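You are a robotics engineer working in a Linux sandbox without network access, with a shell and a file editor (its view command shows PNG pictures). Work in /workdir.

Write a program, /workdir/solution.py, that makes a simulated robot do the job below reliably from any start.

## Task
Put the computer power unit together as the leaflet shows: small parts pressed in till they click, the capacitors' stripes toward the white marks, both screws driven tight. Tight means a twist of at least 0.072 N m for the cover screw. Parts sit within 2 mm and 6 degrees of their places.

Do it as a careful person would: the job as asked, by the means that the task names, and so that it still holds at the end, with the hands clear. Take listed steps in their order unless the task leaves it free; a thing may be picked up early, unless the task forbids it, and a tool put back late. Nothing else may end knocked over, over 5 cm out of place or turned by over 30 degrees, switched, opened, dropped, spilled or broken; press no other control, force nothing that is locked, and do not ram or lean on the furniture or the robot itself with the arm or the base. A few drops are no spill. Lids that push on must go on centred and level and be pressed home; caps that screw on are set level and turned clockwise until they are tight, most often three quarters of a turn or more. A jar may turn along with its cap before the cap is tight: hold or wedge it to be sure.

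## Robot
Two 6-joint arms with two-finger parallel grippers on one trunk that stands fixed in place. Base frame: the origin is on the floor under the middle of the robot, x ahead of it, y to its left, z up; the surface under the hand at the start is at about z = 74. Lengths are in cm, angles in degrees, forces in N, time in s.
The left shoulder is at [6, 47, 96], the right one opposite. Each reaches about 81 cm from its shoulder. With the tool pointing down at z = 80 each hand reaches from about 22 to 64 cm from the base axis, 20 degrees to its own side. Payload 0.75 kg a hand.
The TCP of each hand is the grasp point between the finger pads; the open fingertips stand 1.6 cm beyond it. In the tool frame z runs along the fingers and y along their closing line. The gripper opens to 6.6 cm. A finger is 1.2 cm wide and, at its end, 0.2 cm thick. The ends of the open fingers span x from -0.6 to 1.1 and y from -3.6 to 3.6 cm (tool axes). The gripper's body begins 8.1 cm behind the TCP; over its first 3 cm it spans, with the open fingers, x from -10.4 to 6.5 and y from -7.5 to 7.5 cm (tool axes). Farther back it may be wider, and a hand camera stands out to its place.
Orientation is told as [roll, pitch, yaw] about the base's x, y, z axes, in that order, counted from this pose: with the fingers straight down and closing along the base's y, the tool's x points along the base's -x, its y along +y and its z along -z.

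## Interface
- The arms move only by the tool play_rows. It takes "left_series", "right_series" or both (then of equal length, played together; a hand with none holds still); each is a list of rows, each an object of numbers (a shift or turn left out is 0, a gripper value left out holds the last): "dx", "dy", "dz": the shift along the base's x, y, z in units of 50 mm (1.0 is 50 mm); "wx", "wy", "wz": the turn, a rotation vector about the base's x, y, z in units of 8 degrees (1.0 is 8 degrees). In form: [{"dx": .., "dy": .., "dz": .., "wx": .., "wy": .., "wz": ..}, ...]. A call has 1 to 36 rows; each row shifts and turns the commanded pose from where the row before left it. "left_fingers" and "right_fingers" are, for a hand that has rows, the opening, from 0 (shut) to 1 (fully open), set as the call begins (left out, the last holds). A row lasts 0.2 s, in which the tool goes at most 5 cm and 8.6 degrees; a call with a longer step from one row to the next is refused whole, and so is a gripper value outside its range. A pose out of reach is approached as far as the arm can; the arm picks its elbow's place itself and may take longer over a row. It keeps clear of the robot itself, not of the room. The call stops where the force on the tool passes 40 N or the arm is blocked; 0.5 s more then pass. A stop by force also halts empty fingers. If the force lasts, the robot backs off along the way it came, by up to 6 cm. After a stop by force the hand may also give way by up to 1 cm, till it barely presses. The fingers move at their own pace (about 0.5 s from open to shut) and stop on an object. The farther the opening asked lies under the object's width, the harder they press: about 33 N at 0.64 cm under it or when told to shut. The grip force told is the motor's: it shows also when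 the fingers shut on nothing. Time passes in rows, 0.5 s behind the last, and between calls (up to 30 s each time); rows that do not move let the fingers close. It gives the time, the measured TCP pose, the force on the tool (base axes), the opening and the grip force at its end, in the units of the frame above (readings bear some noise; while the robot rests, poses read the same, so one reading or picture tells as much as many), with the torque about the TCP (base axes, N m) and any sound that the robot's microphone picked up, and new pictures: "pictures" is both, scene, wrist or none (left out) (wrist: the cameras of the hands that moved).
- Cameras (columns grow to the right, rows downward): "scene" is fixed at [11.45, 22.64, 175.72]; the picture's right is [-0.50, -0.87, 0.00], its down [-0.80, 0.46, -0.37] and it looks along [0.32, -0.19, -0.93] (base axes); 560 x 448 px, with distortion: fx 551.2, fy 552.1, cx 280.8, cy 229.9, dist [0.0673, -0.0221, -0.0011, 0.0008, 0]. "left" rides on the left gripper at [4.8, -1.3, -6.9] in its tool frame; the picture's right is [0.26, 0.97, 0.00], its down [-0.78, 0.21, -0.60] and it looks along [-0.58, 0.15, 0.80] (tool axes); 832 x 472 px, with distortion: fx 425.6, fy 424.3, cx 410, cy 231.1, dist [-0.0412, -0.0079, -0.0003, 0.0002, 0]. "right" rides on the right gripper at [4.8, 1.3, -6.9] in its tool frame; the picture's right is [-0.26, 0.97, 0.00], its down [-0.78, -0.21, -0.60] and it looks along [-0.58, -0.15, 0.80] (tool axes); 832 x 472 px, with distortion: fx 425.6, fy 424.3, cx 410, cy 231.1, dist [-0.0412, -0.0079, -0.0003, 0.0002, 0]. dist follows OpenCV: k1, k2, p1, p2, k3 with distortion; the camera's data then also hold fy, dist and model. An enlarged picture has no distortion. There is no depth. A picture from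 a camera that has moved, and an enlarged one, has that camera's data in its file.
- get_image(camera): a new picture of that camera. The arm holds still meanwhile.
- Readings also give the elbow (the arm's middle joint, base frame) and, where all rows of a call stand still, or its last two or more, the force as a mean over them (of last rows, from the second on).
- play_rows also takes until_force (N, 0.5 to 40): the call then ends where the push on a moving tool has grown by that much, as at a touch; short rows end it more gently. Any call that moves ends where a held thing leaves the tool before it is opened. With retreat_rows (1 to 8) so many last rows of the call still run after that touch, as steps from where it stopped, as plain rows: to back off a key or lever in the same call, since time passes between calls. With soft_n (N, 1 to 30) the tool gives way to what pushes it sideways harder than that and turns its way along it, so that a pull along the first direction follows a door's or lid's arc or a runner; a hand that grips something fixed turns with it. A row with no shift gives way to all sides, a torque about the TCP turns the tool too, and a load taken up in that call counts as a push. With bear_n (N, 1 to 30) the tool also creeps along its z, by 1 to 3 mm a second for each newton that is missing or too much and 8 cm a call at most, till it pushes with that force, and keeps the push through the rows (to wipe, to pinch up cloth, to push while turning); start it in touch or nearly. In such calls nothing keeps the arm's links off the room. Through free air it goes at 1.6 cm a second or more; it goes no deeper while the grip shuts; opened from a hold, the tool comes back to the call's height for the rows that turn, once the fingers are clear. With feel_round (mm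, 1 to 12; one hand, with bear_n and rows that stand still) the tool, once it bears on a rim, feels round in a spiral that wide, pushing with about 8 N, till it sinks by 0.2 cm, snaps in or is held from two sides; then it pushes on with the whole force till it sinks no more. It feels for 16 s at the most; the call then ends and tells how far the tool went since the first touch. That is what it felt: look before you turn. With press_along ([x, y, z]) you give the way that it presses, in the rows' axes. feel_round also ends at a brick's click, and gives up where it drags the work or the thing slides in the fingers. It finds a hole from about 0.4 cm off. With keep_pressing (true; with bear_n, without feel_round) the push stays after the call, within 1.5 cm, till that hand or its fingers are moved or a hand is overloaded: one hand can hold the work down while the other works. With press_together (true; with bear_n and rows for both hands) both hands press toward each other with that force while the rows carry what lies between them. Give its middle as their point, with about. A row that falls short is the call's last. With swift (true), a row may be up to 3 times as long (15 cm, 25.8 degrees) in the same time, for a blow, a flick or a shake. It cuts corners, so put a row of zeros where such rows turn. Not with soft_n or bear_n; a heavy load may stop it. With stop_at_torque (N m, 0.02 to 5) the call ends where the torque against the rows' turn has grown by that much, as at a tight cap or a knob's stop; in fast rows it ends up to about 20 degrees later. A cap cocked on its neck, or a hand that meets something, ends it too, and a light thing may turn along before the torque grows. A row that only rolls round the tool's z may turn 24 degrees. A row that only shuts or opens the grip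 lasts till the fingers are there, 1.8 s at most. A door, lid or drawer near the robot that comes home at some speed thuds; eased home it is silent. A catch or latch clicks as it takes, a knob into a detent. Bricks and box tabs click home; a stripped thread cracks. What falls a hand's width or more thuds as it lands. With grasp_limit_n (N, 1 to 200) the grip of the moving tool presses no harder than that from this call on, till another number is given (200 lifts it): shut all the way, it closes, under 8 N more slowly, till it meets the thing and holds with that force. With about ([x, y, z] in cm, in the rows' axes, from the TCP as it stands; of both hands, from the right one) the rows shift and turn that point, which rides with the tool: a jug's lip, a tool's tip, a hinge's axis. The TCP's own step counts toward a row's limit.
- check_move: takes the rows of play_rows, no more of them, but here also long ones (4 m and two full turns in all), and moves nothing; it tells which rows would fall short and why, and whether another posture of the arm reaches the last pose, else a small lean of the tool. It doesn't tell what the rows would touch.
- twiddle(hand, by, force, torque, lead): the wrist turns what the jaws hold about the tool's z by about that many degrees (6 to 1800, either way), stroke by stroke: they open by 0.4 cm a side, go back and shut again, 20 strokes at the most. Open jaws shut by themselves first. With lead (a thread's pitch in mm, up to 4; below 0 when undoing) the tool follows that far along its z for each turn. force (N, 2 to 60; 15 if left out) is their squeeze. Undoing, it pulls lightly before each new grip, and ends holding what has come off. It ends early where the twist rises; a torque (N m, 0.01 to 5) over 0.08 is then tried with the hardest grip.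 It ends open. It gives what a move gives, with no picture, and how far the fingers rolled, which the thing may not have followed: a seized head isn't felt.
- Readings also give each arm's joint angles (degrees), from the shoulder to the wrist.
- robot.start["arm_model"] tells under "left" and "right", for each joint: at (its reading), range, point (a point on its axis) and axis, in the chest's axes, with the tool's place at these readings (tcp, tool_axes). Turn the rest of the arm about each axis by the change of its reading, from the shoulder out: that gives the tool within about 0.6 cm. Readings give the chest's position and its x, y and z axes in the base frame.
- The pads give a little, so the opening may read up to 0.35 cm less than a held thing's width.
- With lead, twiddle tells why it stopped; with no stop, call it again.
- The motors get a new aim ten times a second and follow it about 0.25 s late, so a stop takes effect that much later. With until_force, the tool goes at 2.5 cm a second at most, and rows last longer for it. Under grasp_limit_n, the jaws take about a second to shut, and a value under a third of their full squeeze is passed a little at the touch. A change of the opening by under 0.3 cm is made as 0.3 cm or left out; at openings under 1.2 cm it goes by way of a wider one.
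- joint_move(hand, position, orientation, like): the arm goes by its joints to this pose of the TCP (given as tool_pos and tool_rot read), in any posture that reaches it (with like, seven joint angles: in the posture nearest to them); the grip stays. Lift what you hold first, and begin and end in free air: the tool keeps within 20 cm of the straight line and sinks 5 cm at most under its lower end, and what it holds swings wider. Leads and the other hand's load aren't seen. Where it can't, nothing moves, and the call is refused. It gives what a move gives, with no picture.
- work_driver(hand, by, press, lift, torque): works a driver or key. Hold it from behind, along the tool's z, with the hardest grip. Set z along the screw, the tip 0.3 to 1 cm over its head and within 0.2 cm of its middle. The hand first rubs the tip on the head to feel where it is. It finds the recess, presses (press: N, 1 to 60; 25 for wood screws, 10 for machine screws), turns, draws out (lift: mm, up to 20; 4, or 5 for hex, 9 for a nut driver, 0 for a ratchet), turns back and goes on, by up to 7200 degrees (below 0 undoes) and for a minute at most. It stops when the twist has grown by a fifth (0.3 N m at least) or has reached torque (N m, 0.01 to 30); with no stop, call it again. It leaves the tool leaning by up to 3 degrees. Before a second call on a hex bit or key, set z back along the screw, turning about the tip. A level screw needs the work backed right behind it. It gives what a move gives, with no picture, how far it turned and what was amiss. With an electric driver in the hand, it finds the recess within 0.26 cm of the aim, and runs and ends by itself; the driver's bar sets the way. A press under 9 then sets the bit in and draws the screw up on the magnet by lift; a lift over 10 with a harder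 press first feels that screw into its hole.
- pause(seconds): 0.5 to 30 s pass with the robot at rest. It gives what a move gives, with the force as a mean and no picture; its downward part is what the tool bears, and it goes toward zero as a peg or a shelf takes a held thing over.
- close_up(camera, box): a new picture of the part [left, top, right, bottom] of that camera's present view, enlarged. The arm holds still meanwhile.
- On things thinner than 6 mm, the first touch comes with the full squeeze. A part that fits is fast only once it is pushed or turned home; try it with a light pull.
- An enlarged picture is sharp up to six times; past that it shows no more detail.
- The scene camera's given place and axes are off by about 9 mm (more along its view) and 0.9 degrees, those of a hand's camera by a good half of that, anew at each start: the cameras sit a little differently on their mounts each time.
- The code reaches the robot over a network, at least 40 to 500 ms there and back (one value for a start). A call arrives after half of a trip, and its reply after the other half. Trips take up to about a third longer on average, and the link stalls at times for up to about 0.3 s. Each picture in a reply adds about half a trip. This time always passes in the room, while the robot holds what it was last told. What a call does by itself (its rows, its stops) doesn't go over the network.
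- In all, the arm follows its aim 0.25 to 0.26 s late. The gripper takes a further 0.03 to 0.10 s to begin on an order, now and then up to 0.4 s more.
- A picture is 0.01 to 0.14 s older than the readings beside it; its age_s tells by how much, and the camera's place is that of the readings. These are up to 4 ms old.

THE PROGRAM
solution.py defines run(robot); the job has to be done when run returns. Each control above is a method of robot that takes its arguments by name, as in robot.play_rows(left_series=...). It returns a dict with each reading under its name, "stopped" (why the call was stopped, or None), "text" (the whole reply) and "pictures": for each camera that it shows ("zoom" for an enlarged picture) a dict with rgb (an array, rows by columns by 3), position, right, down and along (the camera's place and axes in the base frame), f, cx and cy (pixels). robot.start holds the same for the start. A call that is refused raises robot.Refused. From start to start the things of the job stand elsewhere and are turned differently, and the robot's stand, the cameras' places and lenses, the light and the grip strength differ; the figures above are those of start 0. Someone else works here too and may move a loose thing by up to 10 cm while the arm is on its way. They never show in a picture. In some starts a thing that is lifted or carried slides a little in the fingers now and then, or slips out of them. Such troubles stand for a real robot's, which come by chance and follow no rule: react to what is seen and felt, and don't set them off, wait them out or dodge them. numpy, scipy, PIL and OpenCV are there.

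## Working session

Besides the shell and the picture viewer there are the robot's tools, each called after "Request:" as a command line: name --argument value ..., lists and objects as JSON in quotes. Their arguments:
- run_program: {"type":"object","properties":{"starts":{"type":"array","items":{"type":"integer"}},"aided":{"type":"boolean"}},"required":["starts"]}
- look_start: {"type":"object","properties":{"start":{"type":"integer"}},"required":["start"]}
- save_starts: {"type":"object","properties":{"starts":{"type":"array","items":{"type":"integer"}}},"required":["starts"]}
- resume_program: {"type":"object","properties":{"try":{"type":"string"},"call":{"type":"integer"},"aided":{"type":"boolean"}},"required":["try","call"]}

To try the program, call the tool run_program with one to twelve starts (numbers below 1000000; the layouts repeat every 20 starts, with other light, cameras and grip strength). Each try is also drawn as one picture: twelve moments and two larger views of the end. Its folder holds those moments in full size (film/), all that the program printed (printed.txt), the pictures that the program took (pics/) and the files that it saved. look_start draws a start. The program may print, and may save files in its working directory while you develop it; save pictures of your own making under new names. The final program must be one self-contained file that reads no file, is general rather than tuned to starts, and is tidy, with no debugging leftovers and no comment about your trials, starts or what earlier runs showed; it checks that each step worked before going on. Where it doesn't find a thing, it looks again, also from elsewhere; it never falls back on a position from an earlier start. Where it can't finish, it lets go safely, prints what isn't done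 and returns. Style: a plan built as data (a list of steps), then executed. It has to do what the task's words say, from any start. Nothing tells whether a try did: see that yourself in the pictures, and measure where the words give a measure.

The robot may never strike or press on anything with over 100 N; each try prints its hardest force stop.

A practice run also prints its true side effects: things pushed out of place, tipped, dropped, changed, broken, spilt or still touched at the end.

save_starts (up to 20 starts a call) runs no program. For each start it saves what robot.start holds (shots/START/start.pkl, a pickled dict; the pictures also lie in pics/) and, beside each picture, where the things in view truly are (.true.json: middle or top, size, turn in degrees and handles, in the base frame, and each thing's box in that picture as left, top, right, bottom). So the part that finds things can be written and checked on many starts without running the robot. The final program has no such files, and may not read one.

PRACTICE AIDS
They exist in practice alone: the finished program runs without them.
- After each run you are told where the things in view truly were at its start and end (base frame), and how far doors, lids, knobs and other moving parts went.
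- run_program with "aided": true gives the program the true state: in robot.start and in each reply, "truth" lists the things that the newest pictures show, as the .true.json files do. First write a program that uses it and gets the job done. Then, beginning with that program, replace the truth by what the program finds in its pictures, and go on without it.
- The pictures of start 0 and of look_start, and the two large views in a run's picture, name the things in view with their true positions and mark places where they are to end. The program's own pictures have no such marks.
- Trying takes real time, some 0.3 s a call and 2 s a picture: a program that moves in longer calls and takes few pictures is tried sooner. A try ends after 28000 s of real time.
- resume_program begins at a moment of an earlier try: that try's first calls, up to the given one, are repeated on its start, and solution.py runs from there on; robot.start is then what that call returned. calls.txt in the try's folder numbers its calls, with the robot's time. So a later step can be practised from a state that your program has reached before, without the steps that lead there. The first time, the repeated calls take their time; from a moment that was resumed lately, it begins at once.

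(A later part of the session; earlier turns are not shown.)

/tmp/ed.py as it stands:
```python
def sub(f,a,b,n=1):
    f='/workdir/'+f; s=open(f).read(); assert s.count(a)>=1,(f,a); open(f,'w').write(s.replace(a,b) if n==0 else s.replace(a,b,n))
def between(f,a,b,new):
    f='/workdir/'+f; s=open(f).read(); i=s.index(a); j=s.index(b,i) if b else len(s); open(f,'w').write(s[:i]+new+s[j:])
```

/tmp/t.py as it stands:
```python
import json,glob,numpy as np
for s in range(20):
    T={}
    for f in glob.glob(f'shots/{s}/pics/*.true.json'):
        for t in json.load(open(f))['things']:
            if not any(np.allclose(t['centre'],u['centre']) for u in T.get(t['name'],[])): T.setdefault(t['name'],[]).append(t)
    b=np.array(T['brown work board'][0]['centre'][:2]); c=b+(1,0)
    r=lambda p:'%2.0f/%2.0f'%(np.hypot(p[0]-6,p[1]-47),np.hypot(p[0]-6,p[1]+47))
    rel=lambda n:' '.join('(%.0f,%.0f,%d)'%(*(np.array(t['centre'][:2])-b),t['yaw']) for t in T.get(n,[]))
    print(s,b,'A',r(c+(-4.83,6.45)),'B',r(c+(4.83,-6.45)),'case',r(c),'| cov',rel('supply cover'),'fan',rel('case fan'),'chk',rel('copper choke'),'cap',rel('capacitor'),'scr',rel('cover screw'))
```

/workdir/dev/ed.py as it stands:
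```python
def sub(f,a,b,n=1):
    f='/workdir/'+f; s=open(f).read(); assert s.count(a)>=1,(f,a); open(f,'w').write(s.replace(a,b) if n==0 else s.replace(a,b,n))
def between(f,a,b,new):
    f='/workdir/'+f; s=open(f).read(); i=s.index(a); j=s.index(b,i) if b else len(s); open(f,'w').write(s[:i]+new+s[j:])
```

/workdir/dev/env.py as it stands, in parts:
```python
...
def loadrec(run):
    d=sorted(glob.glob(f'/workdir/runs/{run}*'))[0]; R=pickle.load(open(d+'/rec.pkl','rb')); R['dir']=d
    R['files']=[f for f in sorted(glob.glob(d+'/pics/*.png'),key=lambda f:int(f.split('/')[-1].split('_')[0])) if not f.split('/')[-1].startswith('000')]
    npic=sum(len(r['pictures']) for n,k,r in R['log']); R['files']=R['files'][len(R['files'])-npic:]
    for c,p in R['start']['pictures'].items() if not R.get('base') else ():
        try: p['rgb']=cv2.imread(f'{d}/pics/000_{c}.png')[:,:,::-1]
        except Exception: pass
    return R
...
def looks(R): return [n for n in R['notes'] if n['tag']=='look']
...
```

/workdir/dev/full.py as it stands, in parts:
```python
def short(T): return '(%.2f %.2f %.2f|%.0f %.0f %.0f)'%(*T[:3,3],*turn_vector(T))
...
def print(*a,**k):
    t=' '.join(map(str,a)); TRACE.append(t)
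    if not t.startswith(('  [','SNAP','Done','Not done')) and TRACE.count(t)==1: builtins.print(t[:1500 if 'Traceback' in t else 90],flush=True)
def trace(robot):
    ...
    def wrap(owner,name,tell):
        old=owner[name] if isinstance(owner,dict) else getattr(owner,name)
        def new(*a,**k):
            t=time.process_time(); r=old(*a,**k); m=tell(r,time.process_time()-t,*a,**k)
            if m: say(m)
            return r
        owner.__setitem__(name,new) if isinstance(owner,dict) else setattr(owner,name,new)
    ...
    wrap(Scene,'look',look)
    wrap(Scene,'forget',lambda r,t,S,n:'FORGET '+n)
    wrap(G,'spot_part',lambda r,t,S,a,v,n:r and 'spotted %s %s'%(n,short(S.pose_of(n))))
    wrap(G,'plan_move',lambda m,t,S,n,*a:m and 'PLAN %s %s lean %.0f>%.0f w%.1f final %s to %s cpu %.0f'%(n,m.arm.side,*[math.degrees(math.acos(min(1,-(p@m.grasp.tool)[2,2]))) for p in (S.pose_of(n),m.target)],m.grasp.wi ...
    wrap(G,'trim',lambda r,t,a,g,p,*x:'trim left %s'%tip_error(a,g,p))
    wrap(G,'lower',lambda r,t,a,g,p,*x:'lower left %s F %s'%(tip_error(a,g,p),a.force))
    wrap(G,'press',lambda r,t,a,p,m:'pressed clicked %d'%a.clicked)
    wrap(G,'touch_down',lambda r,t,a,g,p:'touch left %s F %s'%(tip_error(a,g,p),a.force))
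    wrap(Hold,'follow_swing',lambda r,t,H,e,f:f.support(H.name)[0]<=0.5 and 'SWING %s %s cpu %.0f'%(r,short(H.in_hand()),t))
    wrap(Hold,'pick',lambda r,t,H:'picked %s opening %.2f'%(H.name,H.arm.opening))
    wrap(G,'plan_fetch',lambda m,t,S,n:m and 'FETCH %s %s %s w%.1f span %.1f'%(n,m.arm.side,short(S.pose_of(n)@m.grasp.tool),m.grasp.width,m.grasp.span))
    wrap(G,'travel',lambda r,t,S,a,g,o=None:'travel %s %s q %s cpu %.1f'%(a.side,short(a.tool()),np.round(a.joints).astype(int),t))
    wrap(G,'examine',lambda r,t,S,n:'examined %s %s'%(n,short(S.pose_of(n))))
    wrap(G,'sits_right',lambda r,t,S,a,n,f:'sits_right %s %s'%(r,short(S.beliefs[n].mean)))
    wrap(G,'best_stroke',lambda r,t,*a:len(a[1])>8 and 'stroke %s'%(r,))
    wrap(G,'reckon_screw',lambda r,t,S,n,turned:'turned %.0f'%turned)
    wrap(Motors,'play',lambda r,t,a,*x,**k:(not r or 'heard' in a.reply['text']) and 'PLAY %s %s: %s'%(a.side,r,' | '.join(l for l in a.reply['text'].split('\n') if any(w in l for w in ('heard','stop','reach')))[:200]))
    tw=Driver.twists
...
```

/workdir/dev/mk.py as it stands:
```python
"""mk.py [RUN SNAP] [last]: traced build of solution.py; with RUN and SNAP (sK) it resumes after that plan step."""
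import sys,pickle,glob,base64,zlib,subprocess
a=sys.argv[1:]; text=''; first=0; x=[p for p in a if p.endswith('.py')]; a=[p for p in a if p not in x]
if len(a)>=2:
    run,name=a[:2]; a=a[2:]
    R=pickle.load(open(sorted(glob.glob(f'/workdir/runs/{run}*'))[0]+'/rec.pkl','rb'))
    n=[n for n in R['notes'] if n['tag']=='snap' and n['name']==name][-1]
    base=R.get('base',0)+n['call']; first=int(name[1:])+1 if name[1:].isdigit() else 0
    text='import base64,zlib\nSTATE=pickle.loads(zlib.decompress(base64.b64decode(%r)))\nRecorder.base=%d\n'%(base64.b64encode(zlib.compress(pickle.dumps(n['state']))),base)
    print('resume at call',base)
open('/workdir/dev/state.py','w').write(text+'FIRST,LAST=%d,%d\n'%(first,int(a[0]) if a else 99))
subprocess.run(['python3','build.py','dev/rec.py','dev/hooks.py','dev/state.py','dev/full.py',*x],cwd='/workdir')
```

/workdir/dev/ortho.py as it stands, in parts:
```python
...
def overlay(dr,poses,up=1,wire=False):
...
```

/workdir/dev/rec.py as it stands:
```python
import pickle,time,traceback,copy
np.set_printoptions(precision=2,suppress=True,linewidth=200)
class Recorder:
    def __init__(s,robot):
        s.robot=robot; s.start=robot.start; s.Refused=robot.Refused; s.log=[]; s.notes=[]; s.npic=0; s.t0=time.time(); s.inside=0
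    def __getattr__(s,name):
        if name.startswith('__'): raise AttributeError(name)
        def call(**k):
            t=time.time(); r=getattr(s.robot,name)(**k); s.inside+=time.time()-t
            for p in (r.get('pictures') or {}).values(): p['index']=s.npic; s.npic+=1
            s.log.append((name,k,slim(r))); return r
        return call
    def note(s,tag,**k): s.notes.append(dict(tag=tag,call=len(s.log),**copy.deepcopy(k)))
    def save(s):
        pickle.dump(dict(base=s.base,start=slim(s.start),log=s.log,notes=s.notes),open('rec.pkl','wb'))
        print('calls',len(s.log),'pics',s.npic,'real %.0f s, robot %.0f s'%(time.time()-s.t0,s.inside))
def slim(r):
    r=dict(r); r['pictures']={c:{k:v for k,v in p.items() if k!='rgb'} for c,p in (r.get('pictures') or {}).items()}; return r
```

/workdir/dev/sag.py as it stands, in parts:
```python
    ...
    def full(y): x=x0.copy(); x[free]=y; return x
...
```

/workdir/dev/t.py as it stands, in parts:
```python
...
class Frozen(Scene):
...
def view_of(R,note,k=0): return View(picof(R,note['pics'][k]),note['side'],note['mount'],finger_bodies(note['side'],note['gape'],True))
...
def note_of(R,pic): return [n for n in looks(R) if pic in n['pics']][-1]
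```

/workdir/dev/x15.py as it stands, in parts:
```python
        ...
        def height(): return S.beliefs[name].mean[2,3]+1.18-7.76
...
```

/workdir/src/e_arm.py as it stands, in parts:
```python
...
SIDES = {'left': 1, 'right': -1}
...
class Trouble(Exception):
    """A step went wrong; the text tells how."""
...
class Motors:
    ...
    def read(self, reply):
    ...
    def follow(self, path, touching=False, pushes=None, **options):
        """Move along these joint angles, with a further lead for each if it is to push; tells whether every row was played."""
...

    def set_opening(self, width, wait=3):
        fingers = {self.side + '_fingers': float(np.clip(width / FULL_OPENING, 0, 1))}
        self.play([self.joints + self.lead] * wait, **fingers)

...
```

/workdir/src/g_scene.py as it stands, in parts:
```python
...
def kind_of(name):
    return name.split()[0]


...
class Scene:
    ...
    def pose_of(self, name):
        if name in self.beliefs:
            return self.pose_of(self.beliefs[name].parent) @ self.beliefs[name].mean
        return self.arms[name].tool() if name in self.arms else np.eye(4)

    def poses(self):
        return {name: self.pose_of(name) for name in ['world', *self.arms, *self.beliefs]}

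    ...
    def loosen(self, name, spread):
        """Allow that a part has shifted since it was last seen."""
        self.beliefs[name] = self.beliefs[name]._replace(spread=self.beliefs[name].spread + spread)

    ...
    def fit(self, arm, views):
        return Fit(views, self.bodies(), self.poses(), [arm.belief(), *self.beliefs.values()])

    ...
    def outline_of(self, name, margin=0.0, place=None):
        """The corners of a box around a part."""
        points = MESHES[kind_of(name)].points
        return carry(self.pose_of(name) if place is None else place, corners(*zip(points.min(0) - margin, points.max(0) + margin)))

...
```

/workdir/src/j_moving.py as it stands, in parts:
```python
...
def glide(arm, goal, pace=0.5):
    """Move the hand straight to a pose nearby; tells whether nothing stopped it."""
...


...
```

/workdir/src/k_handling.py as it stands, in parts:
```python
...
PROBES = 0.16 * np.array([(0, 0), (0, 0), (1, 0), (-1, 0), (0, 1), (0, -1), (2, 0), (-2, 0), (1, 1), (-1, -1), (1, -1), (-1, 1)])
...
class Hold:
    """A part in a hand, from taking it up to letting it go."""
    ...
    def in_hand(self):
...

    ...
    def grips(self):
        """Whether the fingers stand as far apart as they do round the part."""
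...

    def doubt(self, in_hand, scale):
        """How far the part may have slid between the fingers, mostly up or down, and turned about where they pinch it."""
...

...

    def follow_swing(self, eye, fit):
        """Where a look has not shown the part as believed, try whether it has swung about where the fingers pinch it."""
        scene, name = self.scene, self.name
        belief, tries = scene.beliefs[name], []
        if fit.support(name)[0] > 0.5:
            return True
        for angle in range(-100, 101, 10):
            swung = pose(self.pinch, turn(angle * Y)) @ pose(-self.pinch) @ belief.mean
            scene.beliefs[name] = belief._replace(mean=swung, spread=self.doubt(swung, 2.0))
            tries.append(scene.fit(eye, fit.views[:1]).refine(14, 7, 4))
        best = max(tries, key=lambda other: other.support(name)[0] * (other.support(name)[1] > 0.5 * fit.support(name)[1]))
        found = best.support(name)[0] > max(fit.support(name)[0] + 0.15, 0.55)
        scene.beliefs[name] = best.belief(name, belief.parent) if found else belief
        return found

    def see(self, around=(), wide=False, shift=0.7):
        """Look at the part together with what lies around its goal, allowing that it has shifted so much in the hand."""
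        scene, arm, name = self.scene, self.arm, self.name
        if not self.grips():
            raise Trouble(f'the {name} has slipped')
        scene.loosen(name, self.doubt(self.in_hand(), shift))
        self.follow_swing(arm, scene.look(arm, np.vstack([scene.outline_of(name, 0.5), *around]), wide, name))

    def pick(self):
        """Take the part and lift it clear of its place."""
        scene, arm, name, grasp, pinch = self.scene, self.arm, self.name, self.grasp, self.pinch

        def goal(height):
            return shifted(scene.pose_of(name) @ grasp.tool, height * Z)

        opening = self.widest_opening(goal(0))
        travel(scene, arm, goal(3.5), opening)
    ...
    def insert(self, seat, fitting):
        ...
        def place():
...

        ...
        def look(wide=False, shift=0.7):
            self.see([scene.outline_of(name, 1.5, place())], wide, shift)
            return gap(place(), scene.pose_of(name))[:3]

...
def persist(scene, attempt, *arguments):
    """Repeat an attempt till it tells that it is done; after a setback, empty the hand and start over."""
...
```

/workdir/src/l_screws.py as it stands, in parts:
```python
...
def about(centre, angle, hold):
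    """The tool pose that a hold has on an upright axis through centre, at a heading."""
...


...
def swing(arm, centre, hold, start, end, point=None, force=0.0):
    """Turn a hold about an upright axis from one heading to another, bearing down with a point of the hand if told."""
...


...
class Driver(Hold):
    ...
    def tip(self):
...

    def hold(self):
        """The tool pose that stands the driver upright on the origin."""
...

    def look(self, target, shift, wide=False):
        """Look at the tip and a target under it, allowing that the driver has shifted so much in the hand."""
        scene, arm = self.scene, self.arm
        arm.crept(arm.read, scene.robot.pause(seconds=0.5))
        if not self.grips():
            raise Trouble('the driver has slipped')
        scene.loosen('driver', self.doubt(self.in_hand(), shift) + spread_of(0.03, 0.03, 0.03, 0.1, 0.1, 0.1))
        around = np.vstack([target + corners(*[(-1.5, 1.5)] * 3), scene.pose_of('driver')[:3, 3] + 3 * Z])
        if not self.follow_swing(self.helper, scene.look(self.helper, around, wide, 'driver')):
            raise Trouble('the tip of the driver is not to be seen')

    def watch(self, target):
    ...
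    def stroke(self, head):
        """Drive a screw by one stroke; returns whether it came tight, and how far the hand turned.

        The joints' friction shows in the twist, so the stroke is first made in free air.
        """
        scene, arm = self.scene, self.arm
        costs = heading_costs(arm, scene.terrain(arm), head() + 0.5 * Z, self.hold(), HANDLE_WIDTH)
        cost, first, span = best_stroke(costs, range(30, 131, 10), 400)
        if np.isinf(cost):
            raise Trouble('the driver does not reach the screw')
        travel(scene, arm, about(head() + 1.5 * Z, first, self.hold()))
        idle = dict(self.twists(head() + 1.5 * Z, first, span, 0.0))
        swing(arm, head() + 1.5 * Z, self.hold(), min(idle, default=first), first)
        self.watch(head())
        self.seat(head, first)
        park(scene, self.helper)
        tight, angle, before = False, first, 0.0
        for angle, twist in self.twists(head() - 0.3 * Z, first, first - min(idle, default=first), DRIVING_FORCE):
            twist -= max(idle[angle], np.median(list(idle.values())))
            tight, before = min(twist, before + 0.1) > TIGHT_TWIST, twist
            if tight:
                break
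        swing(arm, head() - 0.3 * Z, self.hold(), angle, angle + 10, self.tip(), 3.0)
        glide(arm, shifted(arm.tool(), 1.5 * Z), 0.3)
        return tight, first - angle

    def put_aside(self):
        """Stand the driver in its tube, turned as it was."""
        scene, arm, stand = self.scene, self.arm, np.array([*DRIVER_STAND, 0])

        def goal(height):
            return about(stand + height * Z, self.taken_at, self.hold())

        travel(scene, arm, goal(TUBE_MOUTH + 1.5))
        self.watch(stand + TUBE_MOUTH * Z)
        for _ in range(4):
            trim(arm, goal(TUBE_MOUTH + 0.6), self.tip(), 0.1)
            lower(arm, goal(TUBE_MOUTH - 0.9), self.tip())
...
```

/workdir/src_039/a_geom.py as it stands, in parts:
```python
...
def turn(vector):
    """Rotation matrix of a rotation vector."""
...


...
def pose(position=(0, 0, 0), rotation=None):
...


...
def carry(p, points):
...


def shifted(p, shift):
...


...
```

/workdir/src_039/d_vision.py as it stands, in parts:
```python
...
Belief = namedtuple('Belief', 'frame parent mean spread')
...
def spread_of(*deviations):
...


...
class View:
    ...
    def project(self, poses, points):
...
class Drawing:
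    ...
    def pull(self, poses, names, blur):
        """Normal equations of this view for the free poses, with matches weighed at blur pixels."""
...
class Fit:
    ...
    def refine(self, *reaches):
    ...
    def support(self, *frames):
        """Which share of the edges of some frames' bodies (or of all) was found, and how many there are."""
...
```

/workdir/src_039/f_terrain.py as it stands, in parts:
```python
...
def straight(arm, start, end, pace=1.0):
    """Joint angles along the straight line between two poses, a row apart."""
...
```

```bash
cd /workdir && cat > dev/chk.py <<'EOF'
exec(open('/workdir/dev/t.py').read())
def scan(R,pic,name,side,point,k=-1):
    n=note_of(R,pic); S=Frozen(n); v=view_of(R,n,k)
    class Eye:
        def belief(s): return Belief(n['side'],'world',n['poses'][n['side']],spread_of(.05,.05,.05,.2,.2,.2))
        def tool(s): return n['poses'][side]
    eye=Eye(); S.beliefs={k:b._replace(spread=b.spread*0.05) for k,b in S.beliefs.items()}
    H=Hold.__new__(Hold); H.scene,H.arm,H.name=S,eye,name; H.pinch=carry(S.beliefs[name].mean,np.array(point))
    b=S.beliefs[name]; out=[]; ims=[]
    for angle in range(-100,101,10):
        swung=pose(H.pinch,turn(angle*Y))@pose(-H.pinch)@b.mean
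        S.beliefs[name]=b._replace(mean=swung,spread=H.doubt(swung,1.5))
        f=S.fit(eye,[v]).refine(10,6,4); s,c=f.support(name); out.append((c*(s-0.6),angle,s,c,f))
    print(pic,' '.join('%d:%.2f/%d'%o[1:4] for o in out))
    f=max(out,key=lambda o:o[0])[-1]; im=overlay(f.drawings[0],f.poses); px=v.project(f.poses,carry(f.poses[side],H.pinch[None]))[0]
    sc=1 if name!='driver' else 0.5
    return cv2.warpAffine(im,np.float32([[sc,0,160-px[0]*sc],[0,sc,160-px[1]*sc]]),(320,320))
R=loadrec('041_start23')
ims=[scan(R,p,'screw 1','right',(0,0,1.33)) for p in (8,9,12,14)]
R=loadrec('039_start31')
ims.append(scan(R,327,'driver','right',(0,0,16.3),0))
from PIL import Image
Image.fromarray(np.hstack(ims)).save('v/a.png')
EOF
rm -f v/a.png; OMP_NUM_THREADS=1 OPENBLAS_NUM_THREADS=1 python3 dev/chk.py
```

```text
8 -100:0.60/18 -90:0.71/16 -80:0.77/16 -70:0.77/16 -60:0.74/18 -50:0.64/21 -40:0.74/27 -30:0.69/29 -20:0.73/32 -10:0.79/37 0:0.82/48 10:0.89/155 20:0.73/46 30:0.78/71 40:0.62/47 50:0.65/43 60:0.64/39 70:0.63/36 80:0.59/32 90:0.66/28 100:0.73/28
9 -100:0.79/13 -90:0.89/12 -80:0.90/14 -70:0.88/13 -60:0.89/12 -50:0.89/12 -40:0.88/10 -30:0.91/11 -20:0.70/11 -10:0.71/16 0:0.82/30 10:0.88/119 20:0.57/34 30:0.40/60 40:0.45/44 50:0.67/39 60:0.62/38 70:0.64/27 80:0.76/25 90:0.75/24 100:0.79/25
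12 -100:0.79/13 -90:0.87/13 -80:0.89/11 -70:0.89/12 -60:0.84/11 -50:0.91/10 -40:0.86/9 -30:0.76/10 -20:0.64/11 -10:0.58/11 0:0.67/22 10:0.54/16 20:0.65/23 30:0.60/26 40:0.45/37 50:0.63/27 60:0.54/24 70:0.66/24 80:0.73/24 90:0.69/21 100:0.80/22
14 -100:0.78/16 -90:0.84/16 -80:0.85/16 -70:0.88/16 -60:0.84/18 -50:0.74/18 -40:0.62/21 -30:0.43/19 -20:0.37/24 -10:0.32/28 0:0.44/41 10:0.34/36 20:0.24/70 30:0.30/52 40:0.40/43 50:0.51/40 60:0.51/36 70:0.57/30 80:0.62/27 90:0.78/24 100:0.84/26
327 -100:0.15/82 -90:0.12/81 -80:0.11/82 -70:0.13/84 -60:0.22/90 -50:0.27/95 -40:0.25/97 -30:0.32/118 -20:0.42/141 -10:0.41/143 0:0.36/127 10:0.34/118 20:0.42/155 30:0.33/147 40:0.23/144 50:0.22/140 60:0.13/133 70:0.13/126 80:0.26/112 90:0.19/117 100:0.28/125
```

View /workdir/v/a.png

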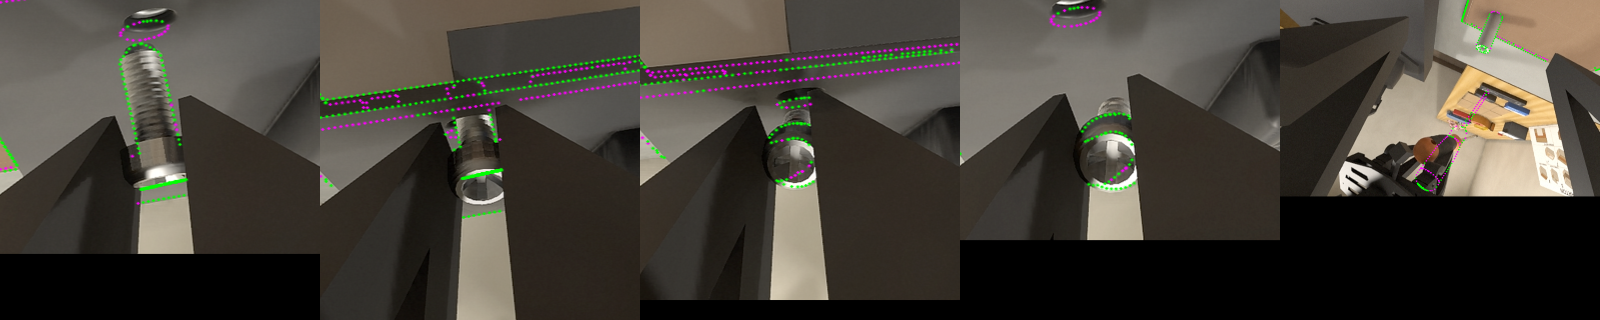

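```bash
cd /workdir && cat > /tmp/a.py <<'EOF'
exec(open('/workdir/dev/t.py').read())
import re,collections
R=loadrec('039_start31')
for i in range(1327,1347):
    n,k,r=R['log'][i]
    if 'right_force' in r: print(i+1,n,len(k.get('right_series',[])),r['right_tool_pos'],r['right_tool_rot'],'F',r['right_force'],'M',r['right_moment'],r['right_gripper_width'],r['right_finger_force'])
D=collections.defaultdict(list)
for s in range(20,32):
    R=loadrec('039_start%d'%s)
    for n in looks(R):
        for k,p in n['parents'].items():
            if p in SIDES and (p==n['side'] or k=='driver'): D[kind_of(k)].append((round(n['support'][k][0],2),int(n['support'][k][1]),s))
for k,v in D.items(): print(k,len(v),'median %.2f'%np.median([a[0] for a in v]),[(float(a),b,c) for a,b,c in sorted(v)[:7]])
EOF
OMP_NUM_THREADS=1 python3 /tmp/a.py; ls runs/039_start31/pics | tail -12; ls runs/039_start31/film
```

```text
1328 play_rows 7 [44.03, 3.95, 101.45] [8.0, -57.6, 94.4] F [-14.5, -11.0, -0.8] M [-0.17, -0.08, -0.03] 3.15 27.0
1329 pause 0 [44.04, 3.97, 101.45] [8.1, -57.7, 94.3] F [-13.3, -10.4, -1.3] M [-0.16, -0.07, -0.05] 3.15 26.9
1331 play_rows 4 [43.95, 3.87, 101.36] [6.2, -56.4, 96.5] F [-1.7, -0.1, 13.5] M [0.07, 0.37, -0.02] 3.15 26.4
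1332 pause 0 [43.95, 3.87, 101.36] [6.1, -56.3, 96.5] F [-1.0, 0.5, 13.7] M [0.06, 0.37, 0.03] 3.15 26.6
1334 play_rows 0 [43.97, 3.8, 101.26] [5.8, -56.1, 96.8] F [-0.4, 0.5, 13.1] M [-0.01, 0.35, 0.03] 3.13 26.1
1335 play_rows 2 [43.59, 3.77, 101.2] [3.2, -54.1, 93.9] F [5.9, 5.2, 8.2] M [0.2, 0.08, 0.22] 3.13 25.9
1336 play_rows 2 [44.09, 3.41, 101.17] [6.5, -55.2, 84.7] F [9.9, 7.8, 7.0] M [-0.23, 0.02, 0.24] 3.13 26.3
1337 play_rows 2 [43.74, 3.58, 101.12] [4.6, -54.3, 82.1] F [9.3, 6.7, 7.7] M [0.06, -0.05, 0.3] 3.13 26.6
1338 play_rows 2 [44.12, 3.37, 101.08] [7.6, -54.6, 73.9] F [10.3, 6.6, 7.0] M [-0.11, -0.2, 0.37] 3.13 25.9
1339 play_rows 2 [43.81, 3.48, 101.01] [6.1, -54.3, 70.6] F [7.8, 5.8, 6.6] M [-0.14, -0.11, 0.37] 3.13 26.7
1340 play_rows 2 [43.9, 3.42, 100.96] [7.0, -54.2, 64.8] F [8.4, 5.1, 7.2] M [-0.18, -0.12, 0.38] 3.13 26.6
1341 play_rows 2 [43.98, 3.24, 100.88] [8.5, -53.9, 58.2] F [8.0, 3.3, 5.8] M [-0.11, -0.29, 0.47] 3.13 26.4
1342 play_rows 4 [44.01, 3.35, 100.96] [9.5, -54.2, 56.7] F [4.4, 2.5, -2.8] M [-0.41, -0.31, 0.27] 3.13 25.9
1343 play_rows 6 [43.93, 3.18, 101.1] [10.1, -52.7, 55.9] F [2.3, 0.1, -14.2] M [0.08, -0.49, 0.07] 3.13 26.3
1344 play_rows 36 [27.96, -20.57, 102.79] [2.8, -49.8, -60.4] F [4.3, 12.1, -0.9] M [0.19, 0.22, 0.16] 3.17 27.4
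1345 play_rows 5 [27.84, -20.62, 101.25] [3.4, -51.1, -61.7] F [1.3, 1.4, 3.4] M [-0.13, 0.01, 0.0] 3.17 27.5
1346 play_rows 0 [27.79, -20.64, 101.14] [3.2, -51.2, -61.5] F [1.3, -0.6, 2.0] M [-0.12, -0.01, 0.02] 3.17 27.3
1347 pause 0 [27.79, -20.64, 101.12] [3.2, -51.3, -61.5] F [0.0, 0.7, 3.0] M [-0.13, -0.01, 0.01] 3.17 28.0
board 88 median 0.72 [(0.66, 825, 20), (0.68, 1657, 20), (0.69, 823, 20), (0.69, 875, 27), (0.69, 895, 23), (0.69, 901, 23), (0.69, 1605, 30)]
fuse 40 median 0.70 [(0.54, 73, 24), (0.55, 94, 23), (0.58, 83, 24), (0.58, 88, 31), (0.58, 99, 23), (0.59, 103, 20), (0.6, 80, 28)]
choke 70 median 0.73 [(0.33, 263, 31), (0.41, 386, 31), (0.57, 255, 31), (0.58, 378, 28), (0.59, 206, 31), (0.6, 120, 24), (0.61, 120, 26)]
screw 204 median 0.86 [(0.7, 64, 29), (0.72, 60, 29), (0.72, 82, 27), (0.72, 88, 30), (0.72, 110, 26), (0.73, 88, 29), (0.74, 60, 29)]
card 34 median 0.72 [(0.54, 120, 23), (0.62, 108, 30), (0.64, 91, 24), (0.64, 95, 26), (0.64, 96, 31), (0.64, 131, 23), (0.65, 94, 24)]
capacitor 121 median 0.82 [(0.43, 312, 30), (0.46, 200, 30), (0.6, 181, 26), (0.63, 202, 26), (0.67, 135, 31), (0.69, 137, 24), (0.69, 191, 23)]
fan 44 median 0.80 [(0.56, 139, 30), (0.6, 138, 24), (0.63, 139, 31), (0.64, 138, 24), (0.66, 151, 31), (0.67, 164, 24), (0.67, 254, 24)]
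cover 42 median 0.80 [(0.63, 943, 27), (0.63, 955, 27), (0.64, 948, 27), (0.64, 992, 27), (0.64, 1958, 27), (0.74, 948, 26), (0.74, 948, 26)]
driver 182 median 0.89 [(0.09, 82, 31), (0.09, 140, 31), (0.2, 107, 31), (0.64, 207, 26), (0.66, 208, 31), (0.68, 204, 27), (0.69, 209, 26)]
974_zoom.json
974_zoom.png
986_zoom.json
986_zoom.png
990_zoom.json
990_zoom.png
993_right.json
993_right.png
994_zoom.json
994_zoom.png
999_left.json
999_left.png
00_0s.png
01_75s.png
02_128s.png
03_252s.png
04_502s.png
05_693s.png
06_955s.png
07_1187s.png
08_1624s.png
09_2229s.png
10_2471s.png
11_2802s.png
```

```bash
cd /workdir && cat > /tmp/a.py <<'EOF'
exec(open('/workdir/dev/t.py').read())
import re,glob
for d in sorted(glob.glob('/workdir/runs/03[6-9]*')):
    try: T=open(d+'/trace.txt').read()
    except: continue
    if 'STROKE' not in T: continue
    R=loadrec(d.split('/')[-1]); b=R.get('base',0)
    for m in re.finditer(r'seated (\[.*?\])\n(?:.*\n)*?.*F 10 (\[.*\])\n(?:.*\n)*?  \[(\d+) t\d+\] STROKE (.*)',T):
        i=int(m[3])-b-1; r0,r1=R['log'][i-1][2],R['log'][i][2]
        print(d[-11:],m[1],m[4][1:6],len(m[2].split()),'rise %.2f'%(r1['right_tool_pos'][2]-r0['right_tool_pos'][2]),'F',r1['right_force'][2],m[2][-30:])
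EOF
OMP_NUM_THREADS=1 python3 /tmp/a.py
```

```text
038_start15 [-0.05  0.02 -0.04] True, 6 rise 1.51 F -6.0 0.12 0.22 0.26 0.23 0.34 0.35]
038_start15 [ 0.01 -0.01 -0.33] True, 4 rise 1.69 F -6.7 [0.17 0.33 0.35 0.39]
039_start24 [-0.   -0.05 -0.14] np.Tr 15 rise 2.14 F -4.8 0.15 0.2  0.32 0.33 0.37 0.46]
039_start24 [ 0.01 -0.   -0.19] np.Tr 17 rise 1.65 F -7.3 0.13 0.23 0.25 0.32 0.31 0.42]
039_start26 [ 0.03 -0.02 -0.25] np.Fa 14 rise 1.52 F -7.8 0.24 0.32 0.36 0.41 0.4  0.39]
039_start26 [ 0.08 -0.11 -0.28] np.Fa 12 rise 1.39 F -4.4 0.23 0.3  0.23 0.16 0.15 0.08]
039_start26 [ 0.06 -0.05 -0.23] np.Tr 12 rise 1.95 F -6.9 0.2  0.19 0.19 0.21 0.52 0.62]
039_start26 [-0.01  0.04 -0.16] np.Tr 15 rise 1.54 F -7.5 0.08 0.15 0.18 0.24 0.38 0.41]
039_start27 [ 0.06 -0.05 -0.22] np.Fa 10 rise 1.59 F -8.5 0.11 0.14 0.13 0.11 0.06 0.09]
039_start27 [ 0.43 -0.43 -0.22] True, 8 rise 2.09 F -7.0 0.17 0.23 0.28 0.34 0.32 0.42]
039_start27 [ 0.5  -0.63 -0.23] np.Fa 14 rise 1.41 F -5.9 0.27 0.35 0.37 0.4  0.37 0.37]
039_start27 [ 0.03 -0.08 -0.26] True, 4 rise 1.30 F -6.7 [0.1  0.18 0.48 0.52]
039_start29 [ 0.05 -0.07 -0.27] True, 6 rise 0.28 F -14.0 0.04 0.26 0.34 0.35 0.34 0.42]
039_start29 [ 0.11 -0.07 -0.29] np.Fa 10 rise 1.62 F -6.2 0.11 0.17 0.11 0.12 0.07 0.08]
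039_start29 [ 0.17 -0.1  -0.28] np.Tr 10 rise 1.90 F -6.4 0.35 0.32 0.4  0.32 0.38 0.38]
039_start30 [ 0.03 -0.04 -0.12] np.Tr 10 rise 1.73 F -7.3 0.24 0.28 0.27 0.2  0.39 0.46]
039_start30 [ 0.06 -0.03 -0.25] False 10 rise 1.51 F -7.3 0.12 0.1  0.1  0.09 0.12 0.13]
039_start30 [ 0.06 -0.03 -0.25] np.Tr 8 rise 1.62 F -7.2 0.17 0.25 0.27 0.27 0.33 0.36]
039_start31 [ 0.05 -0.01 -0.19] False 14 rise 1.70 F -4.6 0.09 0.07 0.22 0.2  0.24 0.25]
039_start31 [ 0.08 -0.03 -0.31] np.Tr 9 rise 1.94 F -6.9 0.29 0.28 0.27 0.32 0.33 0.41]
039_start31 [ 0.18 -0.08 -0.32] True, 7 rise 0.14 F -14.2 0.24 0.3  0.37 0.37 0.38 0.47]
```

```bash
cd /workdir && cat > /tmp/e.py <<'EOF'
exec(open('/workdir/dev/ed.py').read())
K,L,E='src/k_handling.py','src/l_screws.py','src/e_arm.py'
between(K,"    def follow_swing(","    def pick(self):",'''    def see(self, around=(), wide=False, shift=0.7):
        """Look at the part together with what lies around its goal, allowing that it has shifted so much in the hand."""
        scene, arm, name = self.scene, self.arm, self.name
        if not self.grips():
            raise Trouble(f'the {name} has slipped')
        scene.loosen(name, self.doubt(self.in_hand(), shift))
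        return scene.look(arm, np.vstack([scene.outline_of(name, 0.5), *around]), wide, name).support(name)[0]

''')
sub(K,'''            self.see([scene.outline_of(name, 1.5, place())], wide, shift)
''','''            around = [scene.outline_of(name, 1.5, place())]
            if self.see(around, wide, shift) < 0.5 and self.see(around, True, 3.0) < 0.5:
                raise Trouble(f'the {name} has turned in the fingers')
''')
sub(L,'''        if not self.follow_swing(self.helper, scene.look(self.helper, around, wide, 'driver')):
            raise Trouble('the tip of the driver is not to be seen')
''','''        if scene.look(self.helper, around, wide, 'driver').support('driver')[0] < 0.45:
            raise Trouble('the driver has turned in the fingers')
''')
sub(L,'''        swing(arm, head() - 0.3 * Z, self.hold(), angle, angle + 10, self.tip(), 3.0)
        glide(arm, shifted(arm.tool(), 1.5 * Z), 0.3)
        return tight, first - angle
''','''        swing(arm, head() - 0.3 * Z, self.hold(), angle, angle + 10, self.tip(), 3.0)
        self.draw_out(angle + 10)
        return tight, first - angle

    def draw_out(self, angle):
        """Lift the bit out of the recess. One that has jammed is rocked under a light pull."""
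        arm, start = self.arm, self.scene.pose_of('driver')[:3, 3]
        for count in range(16):
            arm.ease()
            glide(arm, about(start + 0.8 * Z + 0.1 * count * turn(110 * count * Z) @ X, angle, self.hold()), 0.3)
            if self.scene.pose_of('driver')[2, 3] > start[2] + 0.5:
                glide(arm, shifted(arm.tool(), 1.2 * Z))
                return
        raise Trouble('the bit does not come out of the screw')
''')
sub(E,'''    def set_opening(self''','''    def ease(self):
        """Have the next move begin without the lead that has built up against something."""
        self.push = self.lead

    def set_opening(self''')
sub('dev/full.py',"\n    wrap(Hold,'follow_swing',lambda r,t,H,e,f:f.support(H.name)[0]<=0.5 and 'SWING %s %s cpu %.0f'%(r,short(H.in_hand()),t))","\n    wrap(Motors,'ease',lambda r,t,a:'ease at %s F %s'%(a.tool()[:3,3],a.force))")
EOF
python3 /tmp/e.py; cat > dev/x_jam.py <<'EOF'
def x_step(scene):
    D=scene.hold; arm=D.arm
    old=glide
    def g(a,goal,pace=0.5):
        r=old(a,goal,pace); builtins.print('tip',scene.pose_of('driver')[:3,3],'F',a.force,'M',a.reply['right_moment']); return r
    globals()['glide']=g
    builtins.print('tip',scene.pose_of('driver')[:3,3])
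    D.draw_out(70)
    globals()['glide']=old
    persist(scene,hands_empty)
PLAN=[('x',x_step)]*18
EOF
python3 dev/mk.py 039_start31 s16 17 dev/x_jam.py
```

```text
resume at call 1343
```

Request:
resume_program --try "039_start31" --call 1343

```text
start 31: the program ran to its end; ended at 2803 s after 25 calls; force stops 10, the hardest at 59 N; side effects: none; picture: runs/042_start31/film.png
truly, at the start (base frame, cm): supply board middle [43.5, 27.6, 78.6], turned -90.0 degrees; case fan middle [52.0, 39.8, 79.2], turned 3.0 degrees; supply cover middle [42.5, -9.0, 79.8], turned -90.0 degrees; ceramic fuse middle [26.0, 27.5, 76.3], turned -90.0 degrees; copper choke middle [41.5, 44.1, 75.8], turned -170.0 degrees; control card middle [26.0, 37.0, 77.8], turned -90.0 degrees; capacitor middle [26.4, 42.1, 76.3], turned 83.0 degrees; capacitor middle [46.7, 46.3, 76.3], turned -99.0 degrees; cover screw middle [29.2, 16.6, 75.5], turned 60.0 degrees; cover screw middle [35.5, -18.4, 75.5], turned 143.0 degrees; steel supply case middle [38.5, 10.4, 79.3], turned -90.0 degrees; brown work board middle [37.5, 10.5, 78.3], turned -90.0 degrees; cross screwdriver middle [28.8, -20.9, 85.4], turned -115.0 degrees; power unit leaflet middle [67.1, 13.3, 87.3], turned -85.0 degrees
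truly, at the end (base frame, cm): case fan middle [36.3, 4.4, 79.4], turned -90.0 degrees; supply cover middle [38.5, 10.4, 80.5], turned -90.0 degrees; cross screwdriver middle [28.8, -20.7, 85.4], turned -91.0 degrees; replacement battery middle [46.5, -63.5, 74.9], turned 2.0 degrees
tip [ 5.3  -7.4   8.76]
tip [ 5.41 -6.56 10.76] F [10.7 13.1 -0.3] M [-0.13, 0.1, 0.1]
tip [ 5.31 -6.81 11.47] F [-1.5  1.2 -7.3] M [0.11, -0.09, -0.05]
calls 25 pics 5 real 53 s, robot 50 s
```

```bash
cd /workdir && cat > /tmp/e.py <<'EOF'
exec(open('/workdir/dev/ed.py').read())
L='src/l_screws.py'
sub(L,'''            glide(arm, about(start + 0.8 * Z + 0.1 * count * turn(110 * count * Z) @ X, angle, self.hold()), 0.3)
''','''            goal = about(start + 0.8 * Z + 0.1 * count * turn(110 * count * Z) @ X, angle, self.hold())
            arm.follow(straight(arm, arm.tool(), goal, 0.3), True)
''')
EOF
python3 /tmp/e.py; sed -n '/def insert/,/def put_aside/p' src/k_handling.py; sed -n '/def draw_out/,/def put_aside/p' src/l_screws.py; cat runs/042_start31/trace.txt | cut -c1-160
```

```text
    def insert(self, seat, fitting):
        """Take the part through its gates, feel for its way in, press it and let go."""
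        scene, arm, name = self.scene, self.arm, self.name

        def place():
            return scene.pose_of(fitting.parent) @ seat

        def goal(shift):
            return self.tool_for(place(), shift)

        def look(wide=False, shift=0.7):
            around = [scene.outline_of(name, 1.5, place())]
            if self.see(around, wide, shift) < 0.5 and self.see(around, True, 3.0) < 0.5:
                raise Trouble(f'the {name} has turned in the fingers')
            return gap(place(), scene.pose_of(name))[:3]

        def foot():
            return self.in_hand()[:3, 3]

        gates, aim, inside = gates_of(fitting), np.zeros(3), fitting.inside
        travel(scene, arm, goal(gates[0] + 1.5 * Z))
        look(True)
        ray = unit(scene.pose_of(name)[:3, 3] - (arm.tool() @ arm.mount)[:3, 3])
        for probe in np.c_[PROBES, np.zeros(len(PROBES))] @ turn(heading(ray) * Z).T:
            if self.has_slid(shifted(place(), fitting.drop * Z)):
                raise Trouble(f'the {name} has slid in the fingers')
            for gate in gates + aim + probe:
                glide(arm, goal(gate))
                trim(arm, goal(gate), foot(), 0.15)
                look()
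                trim(arm, goal(gate), foot(), 0.05, 0.25)
            if fitting.rim - fitting.drop > 2:
                glide(arm, goal((fitting.drop + 0.7) * Z), 0.3)
                trim(arm, goal((fitting.drop + 0.5) * Z), foot(), 0.1, 0.3)
            touch_down(arm, goal((fitting.drop - 0.25) * Z), foot())
            miss = look()
            if arm.clicked or (norm((miss - aim)[:2]) < 0.35 and miss[2] < inside):
                press(arm, self.pinch, fitting.force * (not fitting.drop))
                if arm.clicked or not fitting.snaps or look(shift=3.0)[2] < inside:
                    break
            elif abs(miss[2] - fitting.rim) < 0.45:
                # The part stands on the rim. What its height is seen wrong by tells the error along the line of sight.
                aim = np.clip((miss[2] - fitting.rim) * np.r_[ray[:2] * ray[2] / (ray[2]**2 + 0.04), 1], -0.35, 0.35)
                inside = max(inside, miss[2] - (fitting.rim - fitting.inside) / 2 - 0.04)
            gates, inside = gates[-1:], max(inside, min(inside + 0.03, fitting.inside + 0.15))
        else:
            raise Trouble(f'the {name} does not go in')
        self.let_go(fitting.parent)
        scene.put(name, fitting.parent, place(), (0.1, 0.1, 0.1 + 0.15 * fitting.drop, 1, 1, 1))

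    def put_aside(self):
    def draw_out(self, angle):
        """Lift the bit out of the recess. One that has jammed is rocked under a light pull."""
        arm, start = self.arm, self.scene.pose_of('driver')[:3, 3]
        for count in range(16):
            arm.ease()
            goal = about(start + 0.8 * Z + 0.1 * count * turn(110 * count * Z) @ X, angle, self.hold())
            arm.follow(straight(arm, arm.tool(), goal, 0.3), True)
            if self.scene.pose_of('driver')[2, 3] > start[2] + 0.5:
                glide(arm, shifted(arm.tool(), 1.2 * Z))
                return
        raise Trouble('the bit does not come out of the screw')

    def put_aside(self):
  [1343 t0] ease at [ 5.87 -6.82 25.23] F [  2.3   0.1 -13.6]
  [1347 t2749] travel right (-8.68 -31.19 26.01|60 115 -31) q [ 70  14  96 -38 103 132] cpu 0.2
  [1351 t2756] look lwz reg 0.85/485 driver 0.86/129 (-9.58 -31.70 9.90|-3 -2 0) ray [ 0.09 -0.91 -0.4 ] pic 1
  [1355 t2762] look lwz reg 0.85/560 driver 0.79/132 (-9.61 -31.80 9.92|-3 -2 0) ray [-0.31 -0.8  -0.51] pic 3
  [1358 t2768] trim left [-0.06 -0.05  0.03 -0.07  0.3  -0.04]
  [1359 t2770] lower left [ 0.09  0.08 -0.17  1.16 -0.23  0.18] F [-1.1  0.1  2.7]
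  [1361 t2772] look lz reg 0.86/420 driver 0.84/83 (-10.27 -30.98 7.01|-1 1 0) ray [-0.32 -0.76 -0.57] pic 4
  [1364 t2787] lower left [-0.02  0.2  -0.14  0.48 -0.27 -0.27] F [-1.5 -2.3  6.2]
SNAP s17 call 1367
Done: x.
calls 25 pics 5 real 53 s, robot 50 s
```

```bash
cd /workdir && cat > /tmp/e.py <<'EOF'
exec(open('/workdir/dev/ed.py').read())
K='src/k_handling.py'
sub(K,'''            gates, inside = gates[-1:], max(inside, min(inside + 0.03, fitting.inside + 0.15))
''','''            gates, inside = gates[-1:], max(inside, min(inside + 0.03, fitting.inside + 0.15))
            glide(arm, shifted(arm.tool(), max(gates[0, 2] + aim[2] - miss[2], 0.5) * Z))
''')
EOF
python3 /tmp/e.py; python3 dev/mk.py; python3 -c "import ast;ast.parse(open('solution.py').read())"
```

```text
(no output)
```

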